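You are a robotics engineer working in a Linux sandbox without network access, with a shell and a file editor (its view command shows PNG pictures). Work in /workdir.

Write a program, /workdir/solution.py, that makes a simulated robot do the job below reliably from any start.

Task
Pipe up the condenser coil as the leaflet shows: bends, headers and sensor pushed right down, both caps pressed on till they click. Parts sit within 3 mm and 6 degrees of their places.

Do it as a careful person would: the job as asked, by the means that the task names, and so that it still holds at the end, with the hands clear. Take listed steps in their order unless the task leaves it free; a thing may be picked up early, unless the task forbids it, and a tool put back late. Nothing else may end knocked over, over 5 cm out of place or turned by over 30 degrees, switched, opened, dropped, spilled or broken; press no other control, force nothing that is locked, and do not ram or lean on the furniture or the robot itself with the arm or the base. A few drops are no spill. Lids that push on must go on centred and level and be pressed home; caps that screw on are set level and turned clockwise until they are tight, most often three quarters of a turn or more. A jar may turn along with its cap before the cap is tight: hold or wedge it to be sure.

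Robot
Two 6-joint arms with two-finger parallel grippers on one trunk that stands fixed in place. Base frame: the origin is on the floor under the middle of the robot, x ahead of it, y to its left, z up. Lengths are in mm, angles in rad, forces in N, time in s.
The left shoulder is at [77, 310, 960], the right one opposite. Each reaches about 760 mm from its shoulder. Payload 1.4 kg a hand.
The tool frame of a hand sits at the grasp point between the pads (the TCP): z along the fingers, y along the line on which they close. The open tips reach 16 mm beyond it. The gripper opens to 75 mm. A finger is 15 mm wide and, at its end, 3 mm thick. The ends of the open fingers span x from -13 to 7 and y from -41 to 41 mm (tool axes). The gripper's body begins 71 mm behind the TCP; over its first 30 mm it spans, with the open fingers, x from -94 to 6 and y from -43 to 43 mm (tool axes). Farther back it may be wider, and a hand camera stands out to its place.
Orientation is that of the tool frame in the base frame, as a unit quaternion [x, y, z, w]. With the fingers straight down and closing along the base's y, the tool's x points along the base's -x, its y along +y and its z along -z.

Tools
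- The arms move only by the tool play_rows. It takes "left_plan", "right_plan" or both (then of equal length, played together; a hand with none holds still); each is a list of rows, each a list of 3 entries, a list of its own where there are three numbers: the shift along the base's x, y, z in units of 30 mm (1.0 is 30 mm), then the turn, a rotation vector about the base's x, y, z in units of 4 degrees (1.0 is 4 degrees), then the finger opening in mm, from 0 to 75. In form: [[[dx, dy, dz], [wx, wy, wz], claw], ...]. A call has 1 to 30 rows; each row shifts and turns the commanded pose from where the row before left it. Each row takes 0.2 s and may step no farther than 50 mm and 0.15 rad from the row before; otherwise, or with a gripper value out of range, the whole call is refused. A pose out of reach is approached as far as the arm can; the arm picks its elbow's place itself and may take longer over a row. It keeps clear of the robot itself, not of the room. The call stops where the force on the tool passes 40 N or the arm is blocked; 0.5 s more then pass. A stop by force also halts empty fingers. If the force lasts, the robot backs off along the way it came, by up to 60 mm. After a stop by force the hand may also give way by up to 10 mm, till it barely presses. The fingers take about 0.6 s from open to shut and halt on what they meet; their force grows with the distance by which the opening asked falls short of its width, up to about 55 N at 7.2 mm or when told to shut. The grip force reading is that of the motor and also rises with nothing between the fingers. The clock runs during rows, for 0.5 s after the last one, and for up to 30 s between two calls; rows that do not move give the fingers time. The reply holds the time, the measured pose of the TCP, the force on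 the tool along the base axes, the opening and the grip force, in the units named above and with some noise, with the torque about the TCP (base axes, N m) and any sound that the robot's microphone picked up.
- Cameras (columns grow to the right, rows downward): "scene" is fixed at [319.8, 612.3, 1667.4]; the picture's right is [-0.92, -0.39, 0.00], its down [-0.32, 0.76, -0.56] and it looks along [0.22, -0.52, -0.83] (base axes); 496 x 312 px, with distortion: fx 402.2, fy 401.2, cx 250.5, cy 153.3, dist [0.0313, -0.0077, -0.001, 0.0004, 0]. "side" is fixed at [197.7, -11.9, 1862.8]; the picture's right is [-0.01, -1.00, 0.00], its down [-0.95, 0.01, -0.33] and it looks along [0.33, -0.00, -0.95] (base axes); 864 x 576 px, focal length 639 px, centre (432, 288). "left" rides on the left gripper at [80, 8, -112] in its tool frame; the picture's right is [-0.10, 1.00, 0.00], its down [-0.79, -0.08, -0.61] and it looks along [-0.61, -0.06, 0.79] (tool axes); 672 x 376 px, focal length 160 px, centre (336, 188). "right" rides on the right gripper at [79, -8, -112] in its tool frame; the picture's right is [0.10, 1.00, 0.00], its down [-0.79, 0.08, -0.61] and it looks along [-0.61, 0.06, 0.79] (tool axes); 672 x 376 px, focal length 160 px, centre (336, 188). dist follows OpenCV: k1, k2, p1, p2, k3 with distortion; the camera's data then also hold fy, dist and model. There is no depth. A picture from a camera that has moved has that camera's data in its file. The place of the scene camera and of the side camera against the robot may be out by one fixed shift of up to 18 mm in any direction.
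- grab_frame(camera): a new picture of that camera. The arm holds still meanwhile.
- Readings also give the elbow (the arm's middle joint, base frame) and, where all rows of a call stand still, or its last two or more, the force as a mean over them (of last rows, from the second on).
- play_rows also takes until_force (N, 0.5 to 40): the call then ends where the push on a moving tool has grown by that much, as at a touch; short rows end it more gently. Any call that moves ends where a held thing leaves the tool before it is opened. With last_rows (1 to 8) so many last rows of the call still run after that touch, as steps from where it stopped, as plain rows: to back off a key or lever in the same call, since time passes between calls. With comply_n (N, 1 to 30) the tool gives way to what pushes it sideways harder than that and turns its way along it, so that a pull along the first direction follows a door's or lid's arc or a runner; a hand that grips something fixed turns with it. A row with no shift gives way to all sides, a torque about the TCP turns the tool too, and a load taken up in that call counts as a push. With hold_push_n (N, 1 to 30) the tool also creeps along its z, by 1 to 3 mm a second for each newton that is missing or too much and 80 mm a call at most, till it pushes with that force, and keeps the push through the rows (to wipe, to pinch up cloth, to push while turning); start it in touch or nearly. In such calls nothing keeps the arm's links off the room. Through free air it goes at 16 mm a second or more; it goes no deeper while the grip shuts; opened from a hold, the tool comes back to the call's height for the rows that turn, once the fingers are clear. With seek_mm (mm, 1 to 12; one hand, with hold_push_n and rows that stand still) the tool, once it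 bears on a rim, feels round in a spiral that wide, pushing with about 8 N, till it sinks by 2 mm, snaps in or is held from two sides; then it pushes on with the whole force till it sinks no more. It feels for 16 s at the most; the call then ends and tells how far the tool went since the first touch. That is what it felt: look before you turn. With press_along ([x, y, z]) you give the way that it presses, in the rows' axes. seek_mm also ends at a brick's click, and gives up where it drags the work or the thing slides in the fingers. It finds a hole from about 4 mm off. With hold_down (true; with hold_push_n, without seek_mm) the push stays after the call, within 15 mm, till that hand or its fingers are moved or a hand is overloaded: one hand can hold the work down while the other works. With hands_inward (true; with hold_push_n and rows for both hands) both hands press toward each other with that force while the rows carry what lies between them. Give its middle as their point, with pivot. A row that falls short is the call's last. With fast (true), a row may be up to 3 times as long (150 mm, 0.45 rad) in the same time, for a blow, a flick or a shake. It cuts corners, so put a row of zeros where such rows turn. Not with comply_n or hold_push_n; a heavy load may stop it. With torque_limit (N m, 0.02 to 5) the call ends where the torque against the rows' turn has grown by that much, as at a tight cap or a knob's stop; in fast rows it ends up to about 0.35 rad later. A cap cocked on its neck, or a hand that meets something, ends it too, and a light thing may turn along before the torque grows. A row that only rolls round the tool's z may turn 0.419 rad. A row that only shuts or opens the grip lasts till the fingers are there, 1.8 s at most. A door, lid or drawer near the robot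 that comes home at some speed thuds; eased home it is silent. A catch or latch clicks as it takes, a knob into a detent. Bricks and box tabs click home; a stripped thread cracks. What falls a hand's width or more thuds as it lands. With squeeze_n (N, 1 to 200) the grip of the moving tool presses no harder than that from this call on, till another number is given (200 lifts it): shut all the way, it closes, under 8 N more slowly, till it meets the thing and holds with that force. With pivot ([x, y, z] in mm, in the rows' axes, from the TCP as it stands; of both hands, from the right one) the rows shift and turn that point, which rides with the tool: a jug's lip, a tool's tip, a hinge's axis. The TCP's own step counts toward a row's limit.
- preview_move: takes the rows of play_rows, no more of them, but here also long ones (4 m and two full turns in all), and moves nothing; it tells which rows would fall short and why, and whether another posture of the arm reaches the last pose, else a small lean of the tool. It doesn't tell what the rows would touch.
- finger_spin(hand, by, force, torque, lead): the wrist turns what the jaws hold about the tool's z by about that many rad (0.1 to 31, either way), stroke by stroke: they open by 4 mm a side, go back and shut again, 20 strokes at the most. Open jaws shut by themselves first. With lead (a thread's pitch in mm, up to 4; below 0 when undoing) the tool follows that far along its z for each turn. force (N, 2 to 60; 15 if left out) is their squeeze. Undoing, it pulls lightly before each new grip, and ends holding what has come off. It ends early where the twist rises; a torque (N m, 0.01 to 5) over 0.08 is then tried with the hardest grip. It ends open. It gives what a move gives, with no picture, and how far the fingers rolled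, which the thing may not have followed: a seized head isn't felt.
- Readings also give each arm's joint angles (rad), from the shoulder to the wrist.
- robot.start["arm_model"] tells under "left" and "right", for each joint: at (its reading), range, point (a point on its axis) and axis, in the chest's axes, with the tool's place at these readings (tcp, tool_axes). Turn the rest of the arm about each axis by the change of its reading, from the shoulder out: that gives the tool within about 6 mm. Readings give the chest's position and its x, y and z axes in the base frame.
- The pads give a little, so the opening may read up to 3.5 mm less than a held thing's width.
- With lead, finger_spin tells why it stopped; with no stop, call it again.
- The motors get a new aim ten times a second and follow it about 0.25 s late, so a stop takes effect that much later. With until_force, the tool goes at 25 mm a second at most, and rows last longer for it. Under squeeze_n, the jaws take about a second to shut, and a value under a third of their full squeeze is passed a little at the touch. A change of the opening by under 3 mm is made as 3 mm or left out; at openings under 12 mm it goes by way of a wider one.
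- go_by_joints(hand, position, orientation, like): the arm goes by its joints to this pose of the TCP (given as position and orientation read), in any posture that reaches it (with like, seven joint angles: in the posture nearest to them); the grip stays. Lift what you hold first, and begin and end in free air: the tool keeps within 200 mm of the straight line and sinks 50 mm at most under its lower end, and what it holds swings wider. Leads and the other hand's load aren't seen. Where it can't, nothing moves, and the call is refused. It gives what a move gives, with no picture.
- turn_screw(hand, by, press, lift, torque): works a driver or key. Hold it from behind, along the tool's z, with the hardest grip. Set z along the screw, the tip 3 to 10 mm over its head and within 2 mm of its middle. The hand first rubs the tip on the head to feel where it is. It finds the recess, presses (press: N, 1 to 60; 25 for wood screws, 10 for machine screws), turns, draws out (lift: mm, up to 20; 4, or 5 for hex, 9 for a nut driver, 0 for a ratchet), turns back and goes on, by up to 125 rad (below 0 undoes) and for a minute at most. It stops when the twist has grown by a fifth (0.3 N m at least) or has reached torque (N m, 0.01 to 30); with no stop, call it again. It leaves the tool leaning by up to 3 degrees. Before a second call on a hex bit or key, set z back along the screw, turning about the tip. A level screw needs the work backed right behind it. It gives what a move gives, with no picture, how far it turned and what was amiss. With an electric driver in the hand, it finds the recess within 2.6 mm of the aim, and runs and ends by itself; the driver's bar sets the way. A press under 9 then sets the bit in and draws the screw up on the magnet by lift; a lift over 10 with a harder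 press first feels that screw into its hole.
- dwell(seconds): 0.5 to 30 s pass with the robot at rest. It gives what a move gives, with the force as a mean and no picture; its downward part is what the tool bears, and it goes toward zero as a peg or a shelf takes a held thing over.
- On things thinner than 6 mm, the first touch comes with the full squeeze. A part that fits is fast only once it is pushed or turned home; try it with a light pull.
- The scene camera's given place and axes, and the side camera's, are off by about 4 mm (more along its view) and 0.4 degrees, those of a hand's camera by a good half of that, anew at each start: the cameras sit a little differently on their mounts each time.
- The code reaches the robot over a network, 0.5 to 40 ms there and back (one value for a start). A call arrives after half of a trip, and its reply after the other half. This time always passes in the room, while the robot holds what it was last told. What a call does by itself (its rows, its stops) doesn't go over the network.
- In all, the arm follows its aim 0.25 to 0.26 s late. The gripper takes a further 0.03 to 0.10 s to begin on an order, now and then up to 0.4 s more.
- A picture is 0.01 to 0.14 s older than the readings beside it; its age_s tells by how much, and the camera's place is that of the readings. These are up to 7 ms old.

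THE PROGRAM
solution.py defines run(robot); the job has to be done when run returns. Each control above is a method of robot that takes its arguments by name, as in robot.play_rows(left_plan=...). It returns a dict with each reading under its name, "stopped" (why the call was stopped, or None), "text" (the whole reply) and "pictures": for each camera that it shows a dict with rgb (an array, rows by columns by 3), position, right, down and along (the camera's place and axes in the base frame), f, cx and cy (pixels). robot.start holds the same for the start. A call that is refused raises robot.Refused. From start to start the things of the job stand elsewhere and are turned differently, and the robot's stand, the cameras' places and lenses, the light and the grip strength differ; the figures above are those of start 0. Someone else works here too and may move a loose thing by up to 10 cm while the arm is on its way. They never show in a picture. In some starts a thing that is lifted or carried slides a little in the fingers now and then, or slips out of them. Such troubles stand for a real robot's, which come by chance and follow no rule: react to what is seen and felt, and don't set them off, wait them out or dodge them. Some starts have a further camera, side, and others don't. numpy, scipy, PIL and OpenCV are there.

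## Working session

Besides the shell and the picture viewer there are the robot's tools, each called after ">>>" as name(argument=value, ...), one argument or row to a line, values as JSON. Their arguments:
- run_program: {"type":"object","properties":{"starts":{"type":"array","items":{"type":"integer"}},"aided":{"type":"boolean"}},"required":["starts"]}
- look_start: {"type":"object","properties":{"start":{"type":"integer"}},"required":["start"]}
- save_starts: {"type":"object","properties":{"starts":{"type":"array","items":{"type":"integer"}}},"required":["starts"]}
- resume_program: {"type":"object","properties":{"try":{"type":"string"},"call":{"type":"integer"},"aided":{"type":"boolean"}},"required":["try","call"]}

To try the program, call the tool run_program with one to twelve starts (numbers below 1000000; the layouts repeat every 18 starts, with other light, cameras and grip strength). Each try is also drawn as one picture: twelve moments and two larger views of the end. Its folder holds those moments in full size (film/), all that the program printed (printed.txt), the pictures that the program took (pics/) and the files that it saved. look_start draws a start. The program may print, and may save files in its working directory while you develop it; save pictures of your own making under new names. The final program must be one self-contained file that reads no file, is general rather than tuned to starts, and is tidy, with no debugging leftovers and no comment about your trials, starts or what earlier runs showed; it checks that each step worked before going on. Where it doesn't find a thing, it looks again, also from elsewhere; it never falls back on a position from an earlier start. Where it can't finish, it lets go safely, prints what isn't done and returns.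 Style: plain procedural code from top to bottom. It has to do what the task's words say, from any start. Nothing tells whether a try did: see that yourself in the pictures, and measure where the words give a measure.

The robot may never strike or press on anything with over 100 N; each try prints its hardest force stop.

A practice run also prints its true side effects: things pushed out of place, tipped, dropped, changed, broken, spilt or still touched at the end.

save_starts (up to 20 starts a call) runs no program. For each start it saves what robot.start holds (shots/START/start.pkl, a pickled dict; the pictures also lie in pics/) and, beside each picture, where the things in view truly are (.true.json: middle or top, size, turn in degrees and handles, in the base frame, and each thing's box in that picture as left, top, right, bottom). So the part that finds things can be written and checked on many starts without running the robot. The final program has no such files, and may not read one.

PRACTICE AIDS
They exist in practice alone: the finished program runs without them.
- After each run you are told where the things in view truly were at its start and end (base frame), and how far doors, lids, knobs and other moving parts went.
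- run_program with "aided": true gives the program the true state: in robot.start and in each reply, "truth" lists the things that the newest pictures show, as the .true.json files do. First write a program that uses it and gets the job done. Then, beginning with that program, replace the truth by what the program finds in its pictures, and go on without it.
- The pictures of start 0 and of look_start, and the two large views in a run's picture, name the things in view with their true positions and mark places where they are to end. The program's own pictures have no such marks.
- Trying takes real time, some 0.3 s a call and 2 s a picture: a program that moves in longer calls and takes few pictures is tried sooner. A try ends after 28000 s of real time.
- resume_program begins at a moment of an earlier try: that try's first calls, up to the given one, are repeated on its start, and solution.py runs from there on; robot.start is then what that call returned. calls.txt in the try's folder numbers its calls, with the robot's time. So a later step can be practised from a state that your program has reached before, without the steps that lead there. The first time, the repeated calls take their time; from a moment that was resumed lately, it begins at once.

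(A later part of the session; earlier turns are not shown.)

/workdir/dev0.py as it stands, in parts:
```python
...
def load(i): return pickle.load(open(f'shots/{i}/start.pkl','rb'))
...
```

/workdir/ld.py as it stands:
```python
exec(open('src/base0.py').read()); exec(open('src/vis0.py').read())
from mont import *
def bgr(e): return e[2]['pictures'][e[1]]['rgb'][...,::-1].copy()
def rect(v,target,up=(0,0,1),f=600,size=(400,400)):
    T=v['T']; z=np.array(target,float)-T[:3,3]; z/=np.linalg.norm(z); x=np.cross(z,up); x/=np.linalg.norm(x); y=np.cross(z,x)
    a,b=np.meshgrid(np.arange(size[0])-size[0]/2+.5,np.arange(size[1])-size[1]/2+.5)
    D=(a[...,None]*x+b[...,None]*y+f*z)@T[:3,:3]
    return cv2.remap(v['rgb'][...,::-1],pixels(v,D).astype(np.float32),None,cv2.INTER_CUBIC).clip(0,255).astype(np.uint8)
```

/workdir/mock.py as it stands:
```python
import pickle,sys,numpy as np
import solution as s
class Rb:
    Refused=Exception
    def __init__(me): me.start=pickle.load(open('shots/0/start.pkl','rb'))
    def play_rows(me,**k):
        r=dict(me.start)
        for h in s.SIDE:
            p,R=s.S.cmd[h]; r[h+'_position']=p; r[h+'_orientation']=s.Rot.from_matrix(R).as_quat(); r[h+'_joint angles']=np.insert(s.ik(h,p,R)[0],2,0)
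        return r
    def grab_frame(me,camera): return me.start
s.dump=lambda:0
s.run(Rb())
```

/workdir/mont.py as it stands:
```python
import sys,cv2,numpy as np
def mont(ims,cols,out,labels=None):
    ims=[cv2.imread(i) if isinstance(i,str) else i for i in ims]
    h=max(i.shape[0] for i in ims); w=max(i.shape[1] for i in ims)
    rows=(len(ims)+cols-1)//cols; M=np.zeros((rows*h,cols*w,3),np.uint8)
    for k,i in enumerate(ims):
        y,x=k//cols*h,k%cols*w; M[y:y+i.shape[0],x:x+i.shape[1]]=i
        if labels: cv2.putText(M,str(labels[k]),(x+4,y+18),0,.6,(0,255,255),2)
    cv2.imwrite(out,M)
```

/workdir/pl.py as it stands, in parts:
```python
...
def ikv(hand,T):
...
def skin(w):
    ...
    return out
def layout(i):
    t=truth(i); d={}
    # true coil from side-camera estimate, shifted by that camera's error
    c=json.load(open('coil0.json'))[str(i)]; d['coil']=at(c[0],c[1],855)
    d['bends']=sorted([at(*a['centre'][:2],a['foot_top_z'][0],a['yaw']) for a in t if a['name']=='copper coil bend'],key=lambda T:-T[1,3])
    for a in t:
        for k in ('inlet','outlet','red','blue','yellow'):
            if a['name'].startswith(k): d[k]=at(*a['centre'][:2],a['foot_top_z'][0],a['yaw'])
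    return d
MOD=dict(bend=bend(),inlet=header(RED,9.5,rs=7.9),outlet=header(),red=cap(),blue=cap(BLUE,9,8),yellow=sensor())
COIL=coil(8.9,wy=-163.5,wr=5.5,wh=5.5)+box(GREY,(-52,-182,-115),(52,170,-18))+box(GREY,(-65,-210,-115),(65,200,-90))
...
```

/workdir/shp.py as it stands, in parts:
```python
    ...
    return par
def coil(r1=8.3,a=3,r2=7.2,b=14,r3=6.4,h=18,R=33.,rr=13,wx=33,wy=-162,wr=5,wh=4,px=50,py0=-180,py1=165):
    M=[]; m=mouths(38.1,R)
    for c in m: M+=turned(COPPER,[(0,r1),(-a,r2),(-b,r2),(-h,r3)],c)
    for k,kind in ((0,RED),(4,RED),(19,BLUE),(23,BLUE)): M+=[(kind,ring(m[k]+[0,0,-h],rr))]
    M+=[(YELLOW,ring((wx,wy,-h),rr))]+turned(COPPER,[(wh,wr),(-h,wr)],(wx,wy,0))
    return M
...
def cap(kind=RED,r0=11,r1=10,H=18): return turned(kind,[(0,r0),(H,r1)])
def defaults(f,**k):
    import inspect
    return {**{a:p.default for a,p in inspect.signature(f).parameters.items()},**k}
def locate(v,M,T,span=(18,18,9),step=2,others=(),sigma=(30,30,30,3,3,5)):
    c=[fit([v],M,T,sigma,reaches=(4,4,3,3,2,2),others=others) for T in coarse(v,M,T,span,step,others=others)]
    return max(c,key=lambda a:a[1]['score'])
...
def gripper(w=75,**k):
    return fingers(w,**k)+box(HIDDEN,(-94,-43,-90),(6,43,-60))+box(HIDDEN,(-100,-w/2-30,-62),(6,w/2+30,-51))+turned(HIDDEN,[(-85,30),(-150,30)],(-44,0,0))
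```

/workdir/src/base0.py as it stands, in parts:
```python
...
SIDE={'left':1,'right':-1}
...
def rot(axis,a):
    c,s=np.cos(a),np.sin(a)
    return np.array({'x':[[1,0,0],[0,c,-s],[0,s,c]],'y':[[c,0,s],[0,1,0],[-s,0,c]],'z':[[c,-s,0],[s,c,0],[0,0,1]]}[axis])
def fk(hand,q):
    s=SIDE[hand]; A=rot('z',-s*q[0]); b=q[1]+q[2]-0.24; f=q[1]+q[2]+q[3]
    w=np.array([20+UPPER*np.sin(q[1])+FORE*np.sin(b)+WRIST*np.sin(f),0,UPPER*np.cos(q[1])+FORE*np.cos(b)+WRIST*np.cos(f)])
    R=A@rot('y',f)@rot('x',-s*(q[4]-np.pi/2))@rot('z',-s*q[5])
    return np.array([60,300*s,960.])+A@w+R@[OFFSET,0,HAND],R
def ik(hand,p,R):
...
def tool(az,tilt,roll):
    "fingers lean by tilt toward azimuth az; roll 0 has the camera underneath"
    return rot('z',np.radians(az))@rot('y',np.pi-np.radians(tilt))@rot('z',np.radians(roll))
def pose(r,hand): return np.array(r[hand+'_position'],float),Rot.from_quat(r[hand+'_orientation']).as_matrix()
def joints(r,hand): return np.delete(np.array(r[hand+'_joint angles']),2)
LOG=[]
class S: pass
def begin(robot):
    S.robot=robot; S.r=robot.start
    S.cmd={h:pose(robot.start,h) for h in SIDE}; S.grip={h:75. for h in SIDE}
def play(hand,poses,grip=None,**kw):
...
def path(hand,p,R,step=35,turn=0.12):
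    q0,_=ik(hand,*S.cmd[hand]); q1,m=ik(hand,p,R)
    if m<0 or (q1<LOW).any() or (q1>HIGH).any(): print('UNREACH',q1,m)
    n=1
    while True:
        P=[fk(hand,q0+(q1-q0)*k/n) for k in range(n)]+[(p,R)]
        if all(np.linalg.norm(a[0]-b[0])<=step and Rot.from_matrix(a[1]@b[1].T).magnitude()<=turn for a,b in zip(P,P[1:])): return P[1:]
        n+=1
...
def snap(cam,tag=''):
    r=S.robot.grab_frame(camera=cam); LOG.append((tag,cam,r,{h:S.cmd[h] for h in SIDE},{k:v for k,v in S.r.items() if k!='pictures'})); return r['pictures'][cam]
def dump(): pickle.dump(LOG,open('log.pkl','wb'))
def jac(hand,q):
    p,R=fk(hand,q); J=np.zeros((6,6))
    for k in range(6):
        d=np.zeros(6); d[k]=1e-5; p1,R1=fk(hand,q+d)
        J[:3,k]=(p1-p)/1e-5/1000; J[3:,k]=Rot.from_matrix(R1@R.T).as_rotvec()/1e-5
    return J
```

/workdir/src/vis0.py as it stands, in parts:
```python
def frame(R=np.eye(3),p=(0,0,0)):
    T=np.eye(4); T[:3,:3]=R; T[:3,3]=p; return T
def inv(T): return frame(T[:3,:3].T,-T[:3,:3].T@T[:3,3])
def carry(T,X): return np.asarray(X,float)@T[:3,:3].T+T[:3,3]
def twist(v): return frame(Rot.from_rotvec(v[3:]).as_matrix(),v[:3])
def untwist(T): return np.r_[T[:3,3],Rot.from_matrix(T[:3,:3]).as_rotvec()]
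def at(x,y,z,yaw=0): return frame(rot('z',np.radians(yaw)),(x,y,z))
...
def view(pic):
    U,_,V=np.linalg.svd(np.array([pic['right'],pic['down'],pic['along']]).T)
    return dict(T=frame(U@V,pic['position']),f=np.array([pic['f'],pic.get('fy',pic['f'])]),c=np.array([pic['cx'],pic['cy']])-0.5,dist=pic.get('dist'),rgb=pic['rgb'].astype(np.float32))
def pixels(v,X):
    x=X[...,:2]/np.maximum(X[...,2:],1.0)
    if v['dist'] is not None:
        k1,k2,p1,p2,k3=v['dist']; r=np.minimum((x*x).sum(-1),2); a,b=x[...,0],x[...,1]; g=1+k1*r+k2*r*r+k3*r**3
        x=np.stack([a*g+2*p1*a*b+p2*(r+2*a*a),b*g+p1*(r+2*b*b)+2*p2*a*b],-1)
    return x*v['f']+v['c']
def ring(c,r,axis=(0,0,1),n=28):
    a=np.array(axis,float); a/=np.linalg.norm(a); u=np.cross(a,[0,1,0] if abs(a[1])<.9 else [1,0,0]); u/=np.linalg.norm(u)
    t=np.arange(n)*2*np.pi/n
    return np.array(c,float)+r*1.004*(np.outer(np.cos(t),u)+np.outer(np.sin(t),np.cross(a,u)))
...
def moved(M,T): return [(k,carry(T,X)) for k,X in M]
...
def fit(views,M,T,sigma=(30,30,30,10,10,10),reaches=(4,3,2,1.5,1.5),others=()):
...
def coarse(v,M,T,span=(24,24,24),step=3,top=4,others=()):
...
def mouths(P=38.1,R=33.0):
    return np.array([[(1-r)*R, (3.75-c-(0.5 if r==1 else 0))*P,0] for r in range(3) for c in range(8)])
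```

View /workdir/start0/pics/000_side.png

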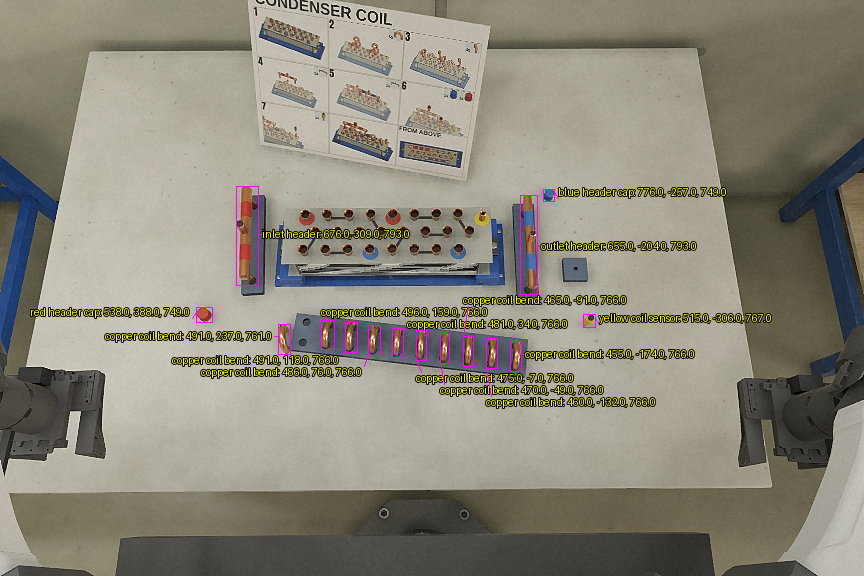

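View /workdir/start0/pics/000_scene.png

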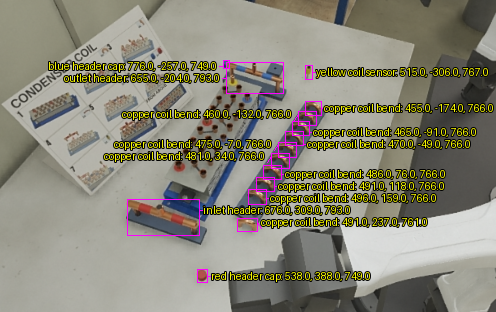

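```bash
cd /workdir && cat > t4.py <<'EOF'
exec(open('pl.py').read())
CM=coil(8.9,3,7.15,13.4,6.2,17.7,rr=13.3,wx=32.8,wy=-163.5,wr=5.5,wh=5.5)
def chroma(rgb):
    s=rgb.sum(-1,keepdims=True)+30; return (rgb-rgb.mean(-1,keepdims=True))/s*3
def find_coil(v):
    m=mouths(); P=[];K=[]
    for k,c in enumerate(m): P.append(c+[0,0,-5]); K.append(COPPER)
    for c,kind in ((m[0],RED),(m[4],RED),(m[19],BLUE),(m[23],BLUE),(np.array([33,-163.5,0]),YELLOW)):
        for p in ring(c+[0,0,-18],10.5,n=6): P.append(p); K.append(kind)
    n=len(P)
    for c in m: P.append(c+[0,19,-12]); K.append(GREY)
    P=np.array(P); K=np.array(K); C=cv2.GaussianBlur(chroma(v['rgb']),(0,0),.7); C-=np.median(C.reshape(-1,3),0)
    ref=chroma(COLOUR)[K]; best=[]
    D=np.stack(np.meshgrid(np.arange(500,800,3.),np.arange(-200,250,3.),[855]),-1).reshape(-1,3)
    for yaw in range(-12,13,4):
        uv=pixels(v,carry(inv(v['T']),D[:,None]+P@rot('z',np.radians(yaw)).T)).astype(np.float32)
        c=cv2.remap(C,uv,None,1); s=((ref**2).sum(1)-((c-ref*.6)**2).sum(2)/.36)/((ref**2).sum(1)+.1)
        s=np.clip(s,-.5,1).mean(1); best.append((s.max(),D[s.argmax()],yaw))
    return max(best,key=lambda a:a[0])
if __name__=='__main__':
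  for i in range(18):
    st=pickle.load(open(f'shots/{i}/start.pkl','rb')); out=[]
    for cam in ('side','scene'):
        v=view(st['pictures'][cam]); t=time.time(); s,p,yaw=find_coil(v); T,f=fit([v],CM,at(*p,yaw),(10,10,1,.3,.3,3),(2,1.5,1.5))
        out.append((cam,round(s,2),p[:2],yaw,T[:3,3].round(1),round(np.degrees(np.arctan2(T[1,0],T[0,0])),1),round(f['score'],2),round(time.time()-t,1)))
    print(i,*out[0],'|',*out[1])
EOF
python3 t4.py
```

```text
0 side 0.44 [644.  64.] 0 [650.1  63.5 853.9] -0.0 0.83 0.8 | scene 0.46 [647.  58.] 0 [650.2  55.7 854.8] 0.1 0.84 1.1
1 side 0.47 [590.   1.] 0 [593.7   0.  854.4] -0.1 0.83 0.7 | scene 0.36 [581.  -2.] 0 [588.1  -0.1 855.1] 0.2 0.83 1.0
2 side 0.4 [665.  -5.] 0 [661.5  -5.5 853.1] 0.1 0.86 0.7 | scene 0.3 [656.   1.] 0 [661.4  -0.4 854.9] 0.1 0.88 1.0
3 side 0.39 [656. -11.] 0 [660.8  -9.4 853.2] -0.1 0.79 0.7 | scene 0.47 [662. -17.] 0 [664.8 -14.1 854.9] -0.2 0.74 1.0
4 side 0.42 [638. 103.] 0 [644.1 103.8 852.5] -0.2 0.77 0.9 | scene 0.28 [641. 100.] 0 [648.7 102.2 854.5] 0.1 0.8 1.3
5 side 0.41 [641.   7.] 0 [646.3   8.2 853.7] -0.1 0.79 0.9 | scene 0.46 [641.  19.] 0 [646.4  16.4 854.3] 0.6 0.8 1.4
6 side 0.43 [650.  16.] 0 [654.8  17.9 855.1] 0.0 0.81 0.7 | scene 0.45 [659.   4.] 0 [662.5   2.2 855.8] -0.4 0.81 1.1
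7 side 0.43 [641.  52.] 0 [645.2  52.8 855.2] -0.0 0.84 0.7 | scene 0.43 [626.  64.] 0 [630.7  59.6 854.6] -0.0 0.79 1.1
8 side 0.42 [662.  52.] 0 [667.7  52.6 855. ] -0.1 0.84 0.7 | scene 0.35 [653.  49.] 0 [659.5  52.1 855.2] 0.2 0.82 1.1
9 side 0.49 [662.  94.] 0 [665.2  94.9 855. ] -0.1 0.78 0.7 | scene 0.25 [650. 100.] 0 [657.3  99.1 854.9] -0.2 0.87 1.0
10 side 0.43 [653. -11.] 0 [658.  -12.  854.2] -0.0 0.82 0.8 | scene 0.28 [653. -20.] 0 [662.  -11.2 855.2] -0.3 0.88 1.0
11 side 0.39 [650.  85.] 0 [653.9  87.4 854.8] 0.1 0.85 0.7 | scene 0.31 [656.  85.] 0 [662.5  88.7 855. ] -0.2 0.88 1.0
12 side 0.42 [605.  31.] 0 [601.9  31.4 854.1] 0.0 0.85 0.7 | scene 0.42 [596.  40.] 0 [601.9  44.7 855.2] -0.2 0.82 1.1
13 side 0.39 [635. -41.] 0 [640.4 -41.7 854.9] -0.3 0.78 0.7 | scene 0.44 [632. -53.] 0 [637.6 -49.1 854.4] -0.4 0.72 1.0
14 side 0.3 [641.  97.] 0 [646.3  97.4 854.9] -0.0 0.5 0.7 | scene 0.46 [650. 103.] 0 [651.3 101.  854.5] 0.2 0.8 1.0
15 side 0.43 [638. 103.] 0 [643.4 104.8 855. ] -0.1 0.84 0.7 | scene 0.41 [632. 100.] 0 [635.9  98.3 855. ] -0.2 0.79 1.0
16 side 0.35 [602. -14.] 0 [608.5 -13.5 854.5] -0.0 0.87 0.7 | scene 0.42 [605. -14.] 0 [607.7 -12.8 855.3] -0.3 0.85 1.0
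17 side 0.45 [602.  31.] 0 [604.9  30.6 853.5] 0.2 0.83 0.7 | scene 0.32 [605.  28.] 0 [609.7  28.  854.9] 0.2 0.82 1.0
```

```bash
cd /workdir && python3 - <<'EOF'
import re
shp=open('shp.py').read(); pl=open('pl.py').read(); t4=open('t4.py').read()
mods=shp[shp.index('def coil('):shp.index('def defaults')]+shp[shp.index('def locate'):]
mods+=pl[pl.index('def ikv'):pl.index('def layout')]+pl[pl.index('MOD=dict'):]
mods+=t4[t4.index('CM=coil'):t4.index("if __name__")]
open('src/mods0.py','w').write(mods)
EOF
cat > src/e3.py <<'EOF'
def run(robot):
    begin(robot); rng=np.random.default_rng(1)
    v=view(robot.start['pictures']['scene']); s,p,yaw=find_coil(v); C,f=fit([v],CM,at(*p,yaw),(10,10,1,.3,.3,3),(2,1.5,1.5)); c=C[:3,3]; print(c)
    LOG.append(('coil',C,robot.start))
    home={h:np.array([300,400*SIDE[h],1010.]) for h in SIDE}
    for h in SIDE: play(h,path(h,home[h],tool(0,0,0)))
    P=skin(75)
    for h in SIDE:
        s=SIDE[h]; n=0
        play(h,path(h,np.array([480,300*s,1000.]),tool(0,30,0)))
        while n<22:
            p=c+[rng.uniform(-190,40),rng.uniform(-120,200)*s,rng.uniform(50,130)]
            az=np.degrees(np.arctan2(p[1]-300*s,p[0]-60))+rng.uniform(-35,35); R=tool(az,rng.uniform(10,62),rng.choice([0,0,90,-90])+rng.uniform(-25,25))
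            T=frame(R,p); q,m=ikv(h,T[None])
            if m[0]<4: continue
            cam=T@frame(p=(80,0,-112)); d=(c-cam[:3,3])@R; d/=np.linalg.norm(d)
            if d@[-.61,0,.79]<.6 or d@[-.79,0,-.61]>.1: continue
            way=path(h,p,R)
            W=np.array([carry(frame(b,a),P) for a,b in way])
            if W[...,2].min()<890 or W[...,0].max()>c[0]+85: continue
            play(h,way+[way[-1]]*2,[75,40,15,0][n%4]); snap(h,'c%d'%n); n+=1
            if n%4==0:
                p,R=S.cmd[h]; q,_=ik(h,p,R)
                for sg in (1,-1):
                    q1=q+sg*np.radians([1.5,-1.5,1.5,1.5,1.5,1.5]); way=path(h,*fk(h,q1)); play(h,way+[way[-1]]*2); snap(h,'b%d'%n)
        play(h,path(h,np.array([480,300*s,1000.]),tool(0,30,0)))
        play(h,path(h,home[h],tool(0,0,0)))
    dump()
EOF
cat src/base0.py src/vis0.py src/mods0.py src/e3.py > solution.py && time python3 mock.py
```

```text
[650.19  55.73 854.84]
real	0m2.045s
user	0m1.749s
sys	0m0.354s
```

>>> run_program(
  starts=[0,1,5,12,16,17],
)

```text
start 0: the program ran to its end; ended at 176 s after 136 calls; force stops 0; side effects: none; picture: runs/005_start0/film.png
truly, at the start (base frame, mm): copper coil bend middle [491.0, 237.0, 761.0], turned -173.0 degrees; copper coil bend middle [496.0, 159.0, 766.0], turned -7.0 degrees; copper coil bend middle [491.0, 118.0, 766.0], turned -7.0 degrees; copper coil bend middle [486.0, 76.0, 766.0], turned -7.0 degrees; copper coil bend middle [481.0, 34.0, 766.0], turned -7.0 degrees; copper coil bend middle [475.0, -7.0, 766.0], turned -7.0 degrees; copper coil bend middle [470.0, -49.0, 766.0], turned -7.0 degrees; copper coil bend middle [465.0, -91.0, 766.0], turned -7.0 degrees; copper coil bend middle [460.0, -132.0,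 766.0], turned -7.0 degrees; copper coil bend middle [455.0, -174.0, 766.0], turned -7.0 degrees; inlet header middle [676.0, 309.0, 793.0], turned 4.0 degrees; outlet header middle [655.0, -204.0, 793.0], turned 0.0 degrees; yellow coil sensor middle [515.0, -306.0, 767.0], turned -168.0 degrees; red header cap middle [538.0, 388.0, 749.0], turned -148.0 degrees; blue header cap middle [776.0, -257.0, 749.0], turned -102.0 degrees
truly, at the end (base frame, mm): copper coil bend middle [491.0, 237.0, 761.0], turned -173.0 degrees; copper coil bend middle [496.0, 159.0, 766.0], turned -7.0 degrees; copper coil bend middle [491.0, 118.0, 766.0], turned -7.0 degrees; copper coil bend middle [486.0, 76.0, 766.0], turned -7.0 degrees; copper coil bend middle [481.0, 34.0, 766.0], turned -7.0 degrees; copper coil bend middle [475.0, -7.0, 766.0], turned -7.0 degrees; copper coil bend middle [470.0, -49.0, 766.0], turned -7.0 degrees; copper coil bend middle [465.0, -91.0, 766.0], turned -7.0 degrees; copper coil bend middle [460.0, -132.0, 766.0], turned -7.0 degrees; copper coil bend middle [455.0, -174.0, 766.0], turned -7.0 degrees; inlet header middle [676.0, 309.0, 793.0], turned 4.0 degrees; outlet header middle [655.0, -204.0, 793.0], turned 0.0 degrees; yellow coil sensor middle [515.0, -306.0, 767.0], turned -168.0 degrees; red header cap middle [538.0, 388.0, 749.0], turned -148.0 degrees; blue header cap middle [776.0, -257.0, 749.0], turned -102.0 degrees; sensor holder block middle [620.0, -295.0, 747.0], turned -90.0 degrees
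[650.19  55.73 854.84]

start 1: the program ran to its end; ended at 178 s after 136 calls; force stops 0; side effects: none; picture: runs/005_start1/film.png
truly, at the start (base frame, mm): copper coil bend middle [464.0, 195.0, 766.0], turned -2.0 degrees; copper coil bend middle [462.0, 153.0, 766.0], turned -2.0 degrees; copper coil bend middle [461.0, 111.0, 766.0], turned -2.0 degrees; copper coil bend middle [460.0, 69.0, 766.0], turned -2.0 degrees; copper coil bend middle [459.0, 27.0, 766.0], turned -2.0 degrees; copper coil bend middle [458.0, -15.0, 766.0], turned -2.0 degrees; copper coil bend middle [457.0, -57.0, 766.0], turned -2.0 degrees; copper coil bend middle [455.0, -99.0, 766.0], turned -2.0 degrees; copper coil bend middle [454.0, -141.0, 766.0], turned -2.0 degrees; copper coil bend middle [422.0, -255.0, 761.0], turned 59.0 degrees; inlet header middle [629.0, 277.0, 793.0], turned -27.0 degrees; outlet header middle [643.0, -254.0, 793.0], turned 2.0 degrees; yellow coil sensor middle [513.0, -315.0, 767.0], turned -144.0 degrees; red header cap middle [726.0, 407.0, 749.0], turned 99.0 degrees; blue header cap middle [575.0, -410.0, 749.0], turned 81.0 degrees; bend holder block middle [458.0, 6.0, 747.0], turned -92.0 degrees
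truly, at the end (base frame, mm): copper coil bend middle [464.0, 195.0, 766.0], turned -2.0 degrees; copper coil bend middle [462.0, 153.0, 766.0], turned -2.0 degrees; copper coil bend middle [461.0, 111.0, 766.0], turned -2.0 degrees; copper coil bend middle [460.0, 69.0, 766.0], turned -2.0 degrees; copper coil bend middle [459.0, 27.0, 766.0], turned -2.0 degrees; copper coil bend middle [458.0, -15.0, 766.0], turned -2.0 degrees; copper coil bend middle [457.0, -57.0, 766.0], turned -2.0 degrees; copper coil bend middle [455.0, -99.0, 766.0], turned -2.0 degrees; copper coil bend middle [454.0, -141.0, 766.0], turned -2.0 degrees; copper coil bend middle [422.0, -255.0, 761.0], turned 59.0 degrees; inlet header middle [629.0, 277.0, 793.0], turned -27.0 degrees; outlet header middle [643.0, -254.0, 793.0], turned 2.0 degrees; yellow coil sensor middle [513.0, -315.0, 767.0], turned -144.0 degrees; red header cap middle [726.0, 407.0, 749.0], turned 99.0 degrees; blue header cap middle [575.0, -410.0, 749.0], turned 81.0 degrees; sensor holder block middle [570.0, -345.0, 747.0], turned -90.0 degrees
[588.09  -0.08 855.12]

start 5: the program ran to its end; ended at 178 s after 136 calls; force stops 0; side effects: none; picture: runs/005_start5/film.png
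truly, at the start (base frame, mm): copper coil bend middle [471.0, 221.0, 766.0], turned 2.0 degrees; copper coil bend middle [473.0, 179.0, 766.0], turned 2.0 degrees; copper coil bend middle [475.0, 137.0, 766.0], turned 2.0 degrees; copper coil bend middle [476.0, 95.0, 766.0], turned 2.0 degrees; copper coil bend middle [478.0, 54.0, 766.0], turned 2.0 degrees; copper coil bend middle [480.0, 12.0, 766.0], turned 2.0 degrees; copper coil bend middle [482.0, -30.0, 766.0], turned 2.0 degrees; copper coil bend middle [484.0, -72.0, 766.0], turned 2.0 degrees; copper coil bend middle [485.0, -114.0, 766.0], turned 2.0 degrees; copper coil bend middle [487.0, -156.0, 766.0], turned 2.0 degrees; inlet header middle [611.0, 305.0, 793.0], turned 12.0 degrees; outlet header middle [614.0, -259.0, 793.0], turned 2.0 degrees; yellow coil sensor middle [456.0, -242.0, 767.0], turned 98.0 degrees; red header cap middle [782.0, 357.0, 749.0], turned 95.0 degrees; blue header cap middle [770.0, -311.0, 749.0], turned -45.0 degrees
truly, at the end (base frame, mm): copper coil bend middle [471.0, 221.0, 766.0], turned 2.0 degrees; copper coil bend middle [473.0, 179.0, 766.0], turned 2.0 degrees; copper coil bend middle [475.0, 137.0, 766.0], turned 2.0 degrees; copper coil bend middle [476.0, 95.0, 766.0], turned 2.0 degrees; copper coil bend middle [478.0, 54.0, 766.0], turned 2.0 degrees; copper coil bend middle [480.0, 12.0, 766.0], turned 2.0 degrees; copper coil bend middle [482.0, -30.0, 766.0], turned 2.0 degrees; copper coil bend middle [484.0, -72.0, 766.0], turned 2.0 degrees; copper coil bend middle [485.0, -114.0, 766.0], turned 2.0 degrees; copper coil bend middle [487.0, -156.0, 766.0], turned 2.0 degrees; inlet header middle [611.0, 305.0, 793.0], turned 12.0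 degrees; outlet header middle [614.0, -259.0, 793.0], turned 2.0 degrees; yellow coil sensor middle [456.0, -242.0, 767.0], turned 98.0 degrees; red header cap middle [782.0, 357.0, 749.0], turned 95.0 degrees; blue header cap middle [770.0, -311.0, 749.0], turned -45.0 degrees; sensor holder block middle [620.0, -345.0, 747.0], turned -90.0 degrees
[646.37  16.41 854.25]

start 12: the program ran to its end; ended at 178 s after 136 calls; force stops 0; side effects: none; picture: runs/005_start12/film.png
truly, at the start (base frame, mm): copper coil bend middle [357.0, 200.0, 761.0], turned -110.0 degrees; copper coil bend middle [475.0, 197.0, 766.0], turned 0.0 degrees; copper coil bend middle [475.0, 155.0, 766.0], turned 0.0 degrees; copper coil bend middle [475.0, 113.0, 766.0], turned 0.0 degrees; copper coil bend middle [475.0, 71.0, 766.0], turned 0.0 degrees; copper coil bend middle [475.0, 29.0, 766.0], turned 0.0 degrees; copper coil bend middle [475.0, -13.0, 766.0], turned 0.0 degrees; copper coil bend middle [475.0, -55.0, 766.0], turned 0.0 degrees; copper coil bend middle [475.0, -97.0, 766.0], turned 0.0 degrees; copper coil bend middle [475.0, -248.0, 761.0], turned -28.0 degrees; inlet header middle [644.0, 346.0, 793.0], turned -26.0 degrees; outlet header middle [637.0, -224.0, 793.0], turned -2.0 degrees; yellow coil sensor middle [640.0, -319.0, 767.0], turned 88.0 degrees; red header cap middle [506.0, 346.0, 749.0], turned 167.0 degrees; blue header cap middle [787.0, -323.0, 749.0], turned 49.0 degrees
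truly, at the end (base frame, mm): copper coil bend middle [357.0, 200.0, 761.0], turned -110.0 degrees; copper coil bend middle [475.0, 197.0, 766.0], turned 0.0 degrees; copper coil bend middle [475.0, 155.0, 766.0], turned 0.0 degrees; copper coil bend middle [475.0, 113.0, 766.0], turned 0.0 degrees; copper coil bend middle [475.0, 71.0, 766.0], turned 0.0 degrees; copper coil bend middle [475.0, 29.0, 766.0], turned 0.0 degrees; copper coil bend middle [475.0, -13.0, 766.0], turned 0.0 degrees; copper coil bend middle [475.0, -55.0, 766.0], turned 0.0 degrees; copper coil bend middle [475.0, -97.0, 766.0], turned 0.0 degrees; copper coil bend middle [475.0, -248.0, 761.0], turned -28.0 degrees; inlet header middle [644.0, 346.0, 793.0], turned -26.0 degrees; outlet header middle [637.0, -224.0, 793.0], turned -2.0 degrees; yellow coil sensor middle [640.0, -319.0, 767.0], turned 88.0 degrees; red header cap middle [506.0, 346.0, 749.0], turned 167.0 degrees; blue header cap middle [787.0, -323.0, 749.0], turned 49.0 degrees; sensor holder block middle [570.0, -295.0, 747.0], turned -90.0 degrees
[601.9   44.66 855.16]

start 16: the program ran to its end; ended at 177 s after 136 calls; force stops 0; side effects: none; picture: runs/005_start16/film.png
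truly, at the start (base frame, mm): copper coil bend middle [456.0, 243.0, 766.0], turned 0.0 degrees; copper coil bend middle [456.0, 201.0, 766.0], turned 0.0 degrees; copper coil bend middle [456.0, 159.0, 766.0], turned 0.0 degrees; copper coil bend middle [456.0, 117.0, 766.0], turned 0.0 degrees; copper coil bend middle [456.0, 75.0, 766.0], turned 0.0 degrees; copper coil bend middle [457.0, 33.0, 766.0], turned 0.0 degrees; copper coil bend middle [457.0, -9.0, 766.0], turned 0.0 degrees; copper coil bend middle [457.0, -51.0, 766.0], turned 0.0 degrees; copper coil bend middle [457.0, -93.0, 766.0], turned 0.0 degrees; copper coil bend middle [457.0, -135.0, 766.0], turned 0.0 degrees; inlet header middle [626.0, 281.0, 793.0], turned 18.0 degrees; outlet header middle [735.0, -272.0, 793.0], turned -8.0 degrees; yellow coil sensor middle [511.0, -331.0, 767.0], turned -14.0 degrees; red header cap middle [727.0, 382.0, 749.0], turned -55.0 degrees; blue header cap middle [521.0, -266.0, 749.0], turned 9.0 degrees; bend holder block middle [457.0, 54.0, 747.0], turned -90.0 degrees
truly, at the end (base frame, mm): copper coil bend middle [456.0, 243.0, 766.0], turned 0.0 degrees; copper coil bend middle [456.0, 201.0, 766.0], turned 0.0 degrees; copper coil bend middle [456.0, 159.0, 766.0], turned 0.0 degrees; copper coil bend middle [456.0, 117.0, 766.0], turned 0.0 degrees; copper coil bend middle [456.0, 75.0, 766.0], turned 0.0 degrees; copper coil bend middle [457.0, 33.0, 766.0], turned 0.0 degrees; copper coil bend middle [457.0, -9.0, 766.0], turned 0.0 degrees; copper coil bend middle [457.0, -51.0, 766.0], turned 0.0 degrees; copper coil bend middle [457.0, -93.0, 766.0], turned 0.0 degrees; copper coil bend middle [457.0, -135.0, 766.0], turned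 0.0 degrees; inlet header middle [626.0, 281.0, 793.0], turned 18.0 degrees; outlet header middle [735.0, -272.0, 793.0], turned -8.0 degrees; yellow coil sensor middle [511.0, -331.0, 767.0], turned -14.0 degrees; red header cap middle [727.0, 382.0, 749.0], turned -55.0 degrees; blue header cap middle [521.0, -266.0, 749.0], turned 9.0 degrees; sensor holder block middle [570.0, -345.0, 747.0], turned -90.0 degrees
[607.72 -12.78 855.26]

start 17: the program ran to its end; ended at 177 s after 136 calls; force stops 0; side effects: none; picture: runs/005_start17/film.png
truly, at the start (base frame, mm): copper coil bend middle [454.0, 315.0, 766.0], turned 0.0 degrees; copper coil bend middle [454.0, 273.0, 766.0], turned 0.0 degrees; copper coil bend middle [454.0, 231.0, 766.0], turned 0.0 degrees; copper coil bend middle [454.0, 189.0, 766.0], turned 0.0 degrees; copper coil bend middle [454.0, 147.0, 766.0], turned 0.0 degrees; copper coil bend middle [454.0, 105.0, 766.0], turned 0.0 degrees; copper coil bend middle [454.0, 63.0, 766.0], turned 0.0 degrees; copper coil bend middle [454.0, 21.0, 766.0], turned 0.0 degrees; copper coil bend middle [455.0, -21.0, 766.0], turned 0.0 degrees; copper coil bend middle [488.0, -82.0, 761.0], turned -140.0 degrees; inlet header middle [659.0, 355.0, 793.0], turned -29.0 degrees; outlet header middle [635.0, -218.0, 793.0], turned 7.0 degrees; yellow coil sensor middle [482.0, -248.0, 767.0], turned 65.0 degrees; red header cap middle [637.0, 464.0, 749.0], turned -9.0 degrees; blue header cap middle [560.0, -435.0, 749.0], turned -165.0 degrees; sensor holder block middle [570.0, -295.0, 747.0], turned -90.0 degrees
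truly, at the end (base frame, mm): copper coil bend middle [454.0, 315.0, 766.0], turned 0.0 degrees; copper coil bend middle [454.0, 273.0, 766.0], turned 0.0 degrees; copper coil bend middle [454.0, 231.0, 766.0], turned 0.0 degrees; copper coil bend middle [454.0, 189.0, 766.0], turned 0.0 degrees; copper coil bend middle [454.0, 147.0, 766.0], turned 0.0 degrees; copper coil bend middle [454.0, 105.0, 766.0], turned 0.0 degrees; copper coil bend middle [454.0, 63.0, 766.0], turned 0.0 degrees; copper coil bend middle [454.0, 21.0, 766.0], turned 0.0 degrees; copper coil bend middle [455.0, -21.0, 766.0], turned 0.0 degrees; copper coil bend middle [488.0, -82.0, 761.0], turned -140.0 degrees; inlet header middle [659.0, 355.0, 793.0], turned -29.0 degrees; outlet header middle [635.0, -218.0, 793.0], turned 7.0 degrees; yellow coil sensor middle [482.0, -248.0, 767.0], turned 65.0 degrees; red header cap middle [637.0, 464.0, 749.0], turned -9.0 degrees; blue header cap middle [560.0, -435.0, 749.0], turned -165.0 degrees; sensor holder block middle [570.0, -295.0, 747.0], turned -90.0 degrees
[609.71  27.99 854.85]
```

```bash
cd /workdir && cat > t5.py <<'EOF'
import sys
exec(open('ld.py').read()); exec(open('src/mods0.py').read())
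def tcp(r,h): p,R=pose(r,h); return frame(R,p)
if __name__=='__main__':
  for i in map(int,sys.argv[1:]):
    L=pickle.load(open(f'runs/005_start{i}/log.pkl','rb')); C=L[0][1]; out=[]
    for tag,h,r,cmd,rd in L[1:]:
        v=view(r['pictures'][h]); Tt=tcp(rd,h); w=rd[h+'_width']; oth=moved(gripper(w),Tt)
        c=[fit([v],CM,T,(30,30,30,8,8,8),reaches=(6,5,4,3,3,2,2),others=oth) for T in coarse(v,CM,C,(39,39,24),3,top=3,others=oth)]
        T,s=max(c,key=lambda a:a[1]['score'])
        if s['score']>.3: T,s=fit([v],CM,T,(30,30,30,20,20,20),reaches=(2,1.5,1.5),others=oth)
        out.append(dict(tag=tag,h=h,q=joints(rd,h),Tt=Tt,Tc=v['T'],T=T,score=s['score'],H=s.get('H'),n=s['n'],qc=ik(h,*cmd[h])[0],w=w,F=np.r_[rd[h+'_contact_force'],rd[h+'_torque']]))
    print(i,np.array([o['score'] for o in out]),flush=True)
    pickle.dump((C,out),open(f'v/cal{i}.pkl','wb'))
EOF
export OMP_NUM_THREADS=1 OPENBLAS_NUM_THREADS=1; time (python3 t5.py 0 1 5 & python3 t5.py 12 16 17; wait)
```

```text
12 [0.93 0.93 0.92 0.89 0.89 0.9  0.87 0.94 0.91 0.92 0.91 0.92 0.87 0.93 0.93 0.86 0.86 0.88 0.93 0.92 0.87 0.91 0.91 0.93 0.89 0.92 0.92 0.93 0.92 0.93 0.93 0.91 0.9  0.83 0.84 0.93 0.93 0.92 0.92
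 0.83 0.89 0.87 0.87 0.87 0.91 0.85 0.92 0.79 0.79 0.79 0.84 0.87 0.9  0.89 0.89 0.87 0.87 0.92 0.94 0.92 0.93 0.92 0.88 0.86]
0 [0.91 0.85 0.83 0.88 0.87 0.89 0.91 0.9  0.89 0.84 0.84 0.84 0.9  0.89 0.85 0.88 0.88 0.88 0.88 0.89 0.88 0.91 0.89 0.91 0.9  0.85 0.87 0.89 0.91 0.91 0.86 0.9  0.92 0.9  0.91 0.78 0.77 0.78 0.85
 0.88 0.89 0.85 0.85 0.87 0.93 0.93 0.94 0.91 0.94 0.86 0.86 0.88 0.88 0.84 0.85 0.83 0.88 0.87 0.89 0.86 0.86 0.84 0.91 0.95]
16 [0.9  0.87 0.84 0.92 0.93 0.89 0.87 0.89 0.91 0.86 0.87 0.86 0.86 0.9  0.86 0.82 0.82 0.82 0.88 0.86 0.9  0.89 0.88 0.88 0.89 0.92 0.82 0.83 0.84 0.87 0.85 0.89 0.72 0.76 0.73 0.75 0.76 0.77 0.75
 0.74 0.82 0.69 0.72 0.68 0.76 0.75 0.83 0.78 0.79 0.79 0.72 0.8  0.84 0.8  0.81 0.81 0.72 0.72 0.79 0.77 0.76 0.8  0.73 0.77]
1 [0.89 0.92 0.91 0.86 0.85 0.87 0.86 0.93 0.94 0.88 0.87 0.88 0.89 0.91 0.91 0.88 0.9  0.89 0.85 0.88 0.87 0.9  0.9  0.89 0.89 0.89 0.9  0.89 0.91 0.9  0.92 0.89 0.9  0.89 0.89 0.93 0.92 0.91 0.82
 0.82 0.88 0.92 0.91 0.91 0.92 0.85 0.89 0.86 0.86 0.86 0.85 0.91 0.86 0.89 0.91 0.92 0.78 0.84 0.87 0.86 0.88 0.86 0.87 0.85]
17 [0.82 0.85 0.82 0.79 0.81 0.76 0.84 0.82 0.81 0.82 0.84 0.84 0.82 0.84 0.71 0.85 0.86 0.86 0.83 0.8  0.86 0.8  0.81 0.8  0.86 0.81 0.82 0.85 0.86 0.84 0.83 0.81 0.84 0.9  0.91 0.79 0.82 0.81 0.77
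 0.82 0.89 0.83 0.84 0.83 0.88 0.8  0.84 0.85 0.86 0.87 0.86 0.86 0.88 0.89 0.9  0.88 0.9  0.9  0.81 0.83 0.84 0.85 0.89 0.87]
5 [0.91 0.87 0.83 0.93 0.92 0.93 0.91 0.91 0.91 0.9  0.88 0.9  0.87 0.92 0.91 0.88 0.88 0.88 0.92 0.9  0.91 0.92 0.92 0.91 0.85 0.89 0.94 0.89 0.86 0.89 0.92 0.91 0.86 0.86 0.86 0.8  0.79 0.77 0.82
 0.83 0.87 0.86 0.85 0.85 0.91 0.88 0.94 0.91 0.93 0.83 0.82 0.85 0.85 0.81 0.81 0.79 0.83 0.86 0.86 0.87 0.86 0.87 0.78 0.89]
real	1m44.516s
user	3m1.405s
sys	0m24.515s
```

```bash
cd /workdir && cat > t6.py <<'EOF'
exec(open('ld.py').read()); exec(open('src/mods0.py').read())
from scipy.optimize import least_squares
def FK(h,q): p,R=fk(h,q); return frame(R,p)
def feats(h,q):
    # gravity moments about the joints for unit masses at hand, wrist, elbow
    p,R=fk(h,q); J=jac(h,q); r=R@[-.044,0,-.12]
    F=np.array([0,0,-9.81]); return J.T@np.r_[F,np.cross(r,F)]
for i in (0,1,5,12,16,17):
    C,O=pickle.load(open(f'v/cal{i}.pkl','rb'))
    for h in SIDE:
        e=np.array([untwist(inv(o['Tt'])@C@inv(o['T'])@o['Tt']) for o in O if o['h']==h]); e[:,3:]=np.degrees(e[:,3:]); print(i,h,'raw mean',e.mean(0),'sd',e.std(0),'fk',np.mean([untwist(inv(o['Tt'])@FK(h,o['q']))*[1,1,1,57,57,57] for o in O if o['h']==h],0))
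    G=[feats(o['h'],o['q']) for o in O]
    for mode in (0,1,2):
        def res(x,raw=False):
            Ct=C@at(*x[:3],x[3]); out=[]
            for o,g in zip(O,G):
                y=x[4:22] if o['h']=='left' else x[22:40]
                dq=np.radians(y[:6]+(mode>0)*y[12:18]*g)
                if mode==2: dq=dq+np.radians(x[40:46])*np.sign(o['qc']-o['q'])
                Tt=o['Tt']@inv(FK(o['h'],o['q']))@FK(o['h'],o['q']+dq)
                Tc=Tt@inv(o['Tt'])@o['Tc']@twist(np.r_[y[6:9],np.radians(y[9:12])])
                Tobs=Ct@inv(o['T'])@o['Tc']
                A=inv(o['Tc'])@o['Tt']
                e=untwist(inv(Tc@A)@Tobs@A); out.append(np.r_[e[:3],np.degrees(e[3:])])
            out=np.array(out)
            if raw: return out
            return np.r_[(out/[.5,.5,.5,.2,.2,.2]).ravel(),x/np.r_[20,20,20,2,np.tile([3]*6+[2]*3+[.3]*3+[2]*6,2),[1]*6]]
        s=least_squares(res,np.zeros(46),max_nfev=4); r=res(s.x,1)
        print('  mode',mode,'rms',r[:32].std(0),r[32:].std(0),'coil',C[:3,3]+s.x[:3],s.x[3].round(2),s.x[40:])
        if mode<2:
          for y in (s.x[4:22],s.x[22:40]): print('      dq',y[:6],'mount',y[6:12],'flex',y[12:])
EOF
time python3 t6.py
```

```text
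0 left raw mean [ 3.5   5.57 -3.4  -0.02  1.   -1.02] sd [6.47 4.01 2.32 0.77 0.5  0.43] fk [-0.09 -0.01 -0.02  0.   -0.    0.01]
0 right raw mean [6.31 6.16 0.51 0.23 1.02 1.97] sd [4.99 3.35 1.48 1.1  0.73 0.47] fk [-0.15  0.02 -0.05  0.   -0.03 -0.02]
  mode 0 rms [1.2  1.12 0.64 0.2  0.16 0.12] [1.01 1.22 0.58 0.2  0.19 0.14] coil [650.34  54.08 854.03] 0.29 [0. 0. 0. 0. 0. 0.]
      dq [-0.77 -0.45  0.9   0.93 -0.72  0.35] mount [ 0.25  1.56  0.45  0.05  0.35 -0.06] flex [-0. -0. -0.  0. -0.  0.]
      dq [0.37 0.29 0.06 1.16 0.59 2.27] mount [ 1.59 -1.94 -3.04  0.22  0.01 -0.39] flex [0. 0. 0. 0. 0. 0.]
  mode 1 rms [1.04 1.13 0.63 0.18 0.16 0.12] [0.93 1.19 0.52 0.16 0.15 0.13] coil [650.16  54.44 855.16] 0.37 [0. 0. 0. 0. 0. 0.]
      dq [-0.77 -1.22  1.75  0.99 -0.67  0.42] mount [ 0.3   1.58  0.66  0.07  0.35 -0.05] flex [ 0.    0.13 -0.26  0.12  0.07  0.  ]
      dq [ 0.36 -0.32 -0.02  0.88  0.56  2.22] mount [ 1.68 -2.53 -2.25  0.17  0.07 -0.37] flex [ 0.    0.09 -0.02  0.87  0.02 -0.  ]
  mode 2 rms [0.62 0.53 0.48 0.18 0.16 0.11] [0.62 0.87 0.45 0.15 0.16 0.12] coil [650.56  54.42 855.04] 0.35 [-0.12 -0.06 -0.02 -0.03  0.05 -0.03]
1 left raw mean [  4.44 -10.28 -16.85  -0.87  -1.02   0.59] sd [7.94 6.53 5.05 0.97 1.09 0.33] fk [-0.13 -0.03  0.03 -0.02 -0.02  0.  ]
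1 right raw mean [ 4.24  2.82 -6.29  1.29  0.24  0.72] sd [8.75 9.61 3.85 1.5  1.52 0.52] fk [-0.06 -0.03 -0.01  0.01 -0.    0.02]
  mode 0 rms [2.93 2.46 3.36 1.08 0.93 0.51] [1.63 2.27 1.15 0.52 0.92 0.19] coil [590.98  -0.46 855.14] -0.33 [0. 0. 0. 0. 0. 0.]
      dq [ 1.71 -2.25  2.08  0.63  1.4   0.62] mount [-0.46  0.16 -1.48 -1.06  0.08  0.44] flex [-0. -0.  0.  0. -0.  0.]
      dq [ 1.08 -0.75  1.37  1.39  2.    1.33] mount [ 0.43  0.76 -0.13 -0.93 -0.42  0.13] flex [0. 0. 0. 0. 0. 0.]
  mode 1 rms [3.4  2.43 3.13 0.85 0.81 0.42] [1.78 2.41 1.23 0.44 0.81 0.2 ] coil [590.9   -0.47 854.94] -0.35 [0. 0. 0. 0. 0. 0.]
      dq [ 1.78 -2.6   0.4   0.05  1.54  0.63] mount [-0.45  0.28 -1.41 -0.96  0.1   0.42] flex [ 0.   -0.    0.81 -0.44  0.13 -0.  ]
      dq [ 1.18 -0.69  0.46  0.98  2.21  1.44] mount [ 0.45  0.92  0.08 -0.95 -0.45  0.17] flex [ 0.   -0.05  0.41  0.18  0.14 -0.  ]
  mode 2 rms [3.29 2.51 3.11 0.79 0.82 0.42] [1.75 2.22 1.47 0.45 0.79 0.21] coil [590.89  -0.49 855.  ] -0.37 [-0.03  0.09 -0.05  0.13 -0.04 -0.01]
5 left raw mean [ 5.08  3.49 -8.15  0.08  0.41 -0.07] sd [11.14  8.21  4.43  0.4   0.31  0.29] fk [-0.07  0.03  0.1  -0.02 -0.01  0.  ]
5 right raw mean [ 1.66 11.22  4.22 -0.79  1.03  1.53] sd [9.63 4.47 2.62 0.7  1.17 0.52] fk [-0.11 -0.1  -0.03 -0.01 -0.01  0.01]
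  mode 0 rms [2.24 1.92 1.54 0.55 0.31 0.24] [1.1  1.26 0.6  0.25 0.21 0.17] coil [648.91  14.04 854.66] 0.19 [0. 0. 0. 0. 0. 0.]
      dq [-1.23 -1.33  1.97  0.68 -0.69  0.32] mount [-0.71  0.92 -0.78 -0.44 -0.69  0.71] flex [ 0. -0. -0.  0.  0. -0.]
      dq [ 0.77  0.73 -0.47  1.05 -0.46  1.92] mount [0.89 0.42 1.1  0.32 0.16 0.05] flex [0. 0. 0. 0. 0. 0.]
  mode 1 rms [2.04 1.8  1.61 0.48 0.31 0.21] [1.09 1.26 0.57 0.21 0.16 0.15] coil [648.9   14.21 854.64] 0.19 [0. 0. 0. 0. 0. 0.]
      dq [-1.27 -1.96  1.44  1.06 -0.7   0.34] mount [-0.74  1.06 -0.75 -0.41 -0.74  0.74] flex [ 0.    0.11  0.25 -0.9   0.11 -0.  ]
      dq [ 0.78  0.94  0.01  0.88 -0.45  1.98] mount [ 0.94  0.33  1.12  0.27  0.17 -0.01] flex [ 0.   -0.02 -0.23  0.56 -0.05 -0.  ]
  mode 2 rms [1.94 1.66 1.51 0.49 0.32 0.19] [0.81 1.04 0.5  0.21 0.18 0.16] coil [648.99  14.29 854.56] 0.19 [-0.08 -0.06 -0.02  0.04  0.09 -0.01]
12 left raw mean [ 6.84 -0.79  3.94  0.24  1.88 -1.28] sd [2.84 3.9  1.11 1.27 0.85 0.76] fk [-0.12 -0.   -0.03 -0.    0.   -0.  ]
12 right raw mean [ 4.81  0.91 -6.63  0.32 -0.55  1.27] sd [1.64 3.44 1.75 0.61 0.52 0.29] fk [-0.05  0.04  0.04  0.01  0.    0.01]
  mode 0 rms [1.23 1.61 0.82 0.25 0.29 0.23] [1.37 1.29 0.74 0.33 0.19 0.14] coil [602.15  47.45 855.55] 0.23 [0. 0. 0. 0. 0. 0.]
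      dq [-0.26  0.52 -0.45  1.91 -0.54  0.84] mount [-0.12 -1.01  0.79  0.46  0.2  -0.35] flex [ 0.  0. -0. -0. -0. -0.]
      dq [ 0.11 -1.5   2.37 -1.47  0.19  1.06] mount [ 0.5  -0.86 -2.86 -0.14 -0.16  0.06] flex [0. 0. 0. 0. 0. 0.]
  mode 1 rms [1.21 1.53 0.8  0.2  0.27 0.21] [1.28 1.15 0.96 0.25 0.15 0.12] coil [601.89  47.68 855.4 ] 0.25 [0. 0. 0. 0. 0. 0.]
      dq [-0.28  0.74  0.2   1.69 -0.56  0.88] mount [-0.14 -1.47  0.67  0.39  0.18 -0.31] flex [-0.   -0.04 -0.25  0.57 -0.24  0.  ]
      dq [ 0.17 -2.31  0.81 -1.24  0.24  1.05] mount [ 0.43 -0.75 -2.72 -0.03 -0.14  0.13] flex [ 0.    0.13  0.64 -0.94  0.68 -0.  ]
  mode 2 rms [1.02 1.22 0.61 0.18 0.27 0.18] [1.16 0.91 0.86 0.24 0.13 0.1 ] coil [602.28  47.76 855.38] 0.23 [-0.11 -0.04  0.02 -0.01  0.01 -0.03]
16 left raw mean [-2.76 -7.31 -0.95  0.26 -0.76  2.75] sd [10.19  7.39  2.32  0.93  0.68  0.33] fk [-0.18 -0.08  0.    0.01 -0.02  0.  ]
16 right raw mean [  0.01 -10.53  -7.32  -0.76   0.23   0.24] sd [7.86 6.43 5.22 0.6  0.92 0.15] fk [-0.1  -0.01  0.06 -0.    0.01  0.02]
  mode 0 rms [1.26 1.19 0.93 0.15 0.23 0.17] [0.97 1.3  0.61 0.27 0.18 0.1 ] coil [608.28 -10.83 854.75] -0.98 [0. 0. 0. 0. 0. 0.]
      dq [ 0.87  0.17 -0.51 -1.12 -0.82 -2.14] mount [ 0.25 -0.56 -1.87  0.21 -0.25  0.71] flex [ 0. -0.  0.  0.  0. -0.]
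      dq [-1.78 -0.71  1.06 -0.11 -1.93 -0.77] mount [-0.77  1.92 -0.88  0.06 -0.4   0.22] flex [0. 0. 0. 0. 0. 0.]
  mode 1 rms [1.2  1.21 0.83 0.14 0.23 0.17] [0.9  1.25 0.72 0.22 0.16 0.1 ] coil [607.95 -10.8  855.25] -0.98 [0. 0. 0. 0. 0. 0.]
      dq [ 0.9  -0.55  0.42 -1.22 -0.79 -2.15] mount [ 0.25 -0.67 -1.64  0.21 -0.26  0.68] flex [ 0.    0.12 -0.27  0.25  0.35  0.01]
      dq [-1.77 -1.35  0.73 -0.13 -1.95 -0.76] mount [-0.78  1.67 -0.35  0.06 -0.38  0.23] flex [ 0.    0.09  0.15  0.09  1.07 -0.  ]
  mode 2 rms [0.88 1.05 0.73 0.14 0.21 0.17] [0.73 0.98 0.66 0.21 0.15 0.09] coil [608.37 -10.84 855.22] -0.95 [-0.11 -0.04  0.01 -0.04 -0.03 -0.03]
17 left raw mean [ -4.16 -10.78  11.71  -1.16   0.51  -0.75] sd [11.68  7.78  4.8   0.77  1.2   0.39] fk [-0.11  0.03  0.07 -0.02  0.   -0.  ]
17 right raw mean [  9.13 -12.09   1.77   0.33   1.69   3.04] sd [16.86 16.65  7.66  1.57  1.16  0.99] fk [-0.11  0.01  0.04 -0.    0.   -0.01]
  mode 0 rms [2.27 3.09 1.94 0.6  0.86 0.52] [5.52 3.04 1.48 0.37 0.41 0.31] coil [608.18  29.41 854.55] -1.8 [0. 0. 0. 0. 0. 0.]
      dq [ 1.78  1.76 -1.96 -0.33  1.16  0.41] mount [ 0.01  0.43  1.68  0.66  0.42 -0.05] flex [ 0.  0.  0.  0. -0.  0.]
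      dq [-2.19 -0.    1.03  1.1   0.54  2.14] mount [ 0.84 -0.22 -0.5   0.42  0.18  0.57] flex [0. 0. 0. 0. 0. 0.]
  mode 1 rms [2.7  2.98 1.85 0.44 0.69 0.43] [5.61 2.88 1.47 0.38 0.41 0.31] coil [608.15  29.25 854.69] -1.82 [0. 0. 0. 0. 0. 0.]
      dq [ 1.81  2.15 -0.42 -0.11  1.27  0.4 ] mount [ 0.01  0.35  1.52  0.6   0.36 -0.11] flex [-0.   -0.01 -0.75  0.78 -0.23  0.  ]
      dq [-2.19  0.17  0.25  0.65  0.56  2.19] mount [ 0.86 -0.26 -0.31  0.45  0.18  0.56] flex [-0.   -0.08  0.32  0.5   0.09  0.  ]
  mode 2 rms [2.61 2.32 1.85 0.43 0.66 0.42] [5.73 2.69 1.37 0.38 0.38 0.31] coil [608.21  29.27 854.61] -1.84 [-0.15 -0.12 -0.03  0.04 -0.08 -0.15]
real	0m32.430s
user	0m37.889s
sys	0m0.052s
```

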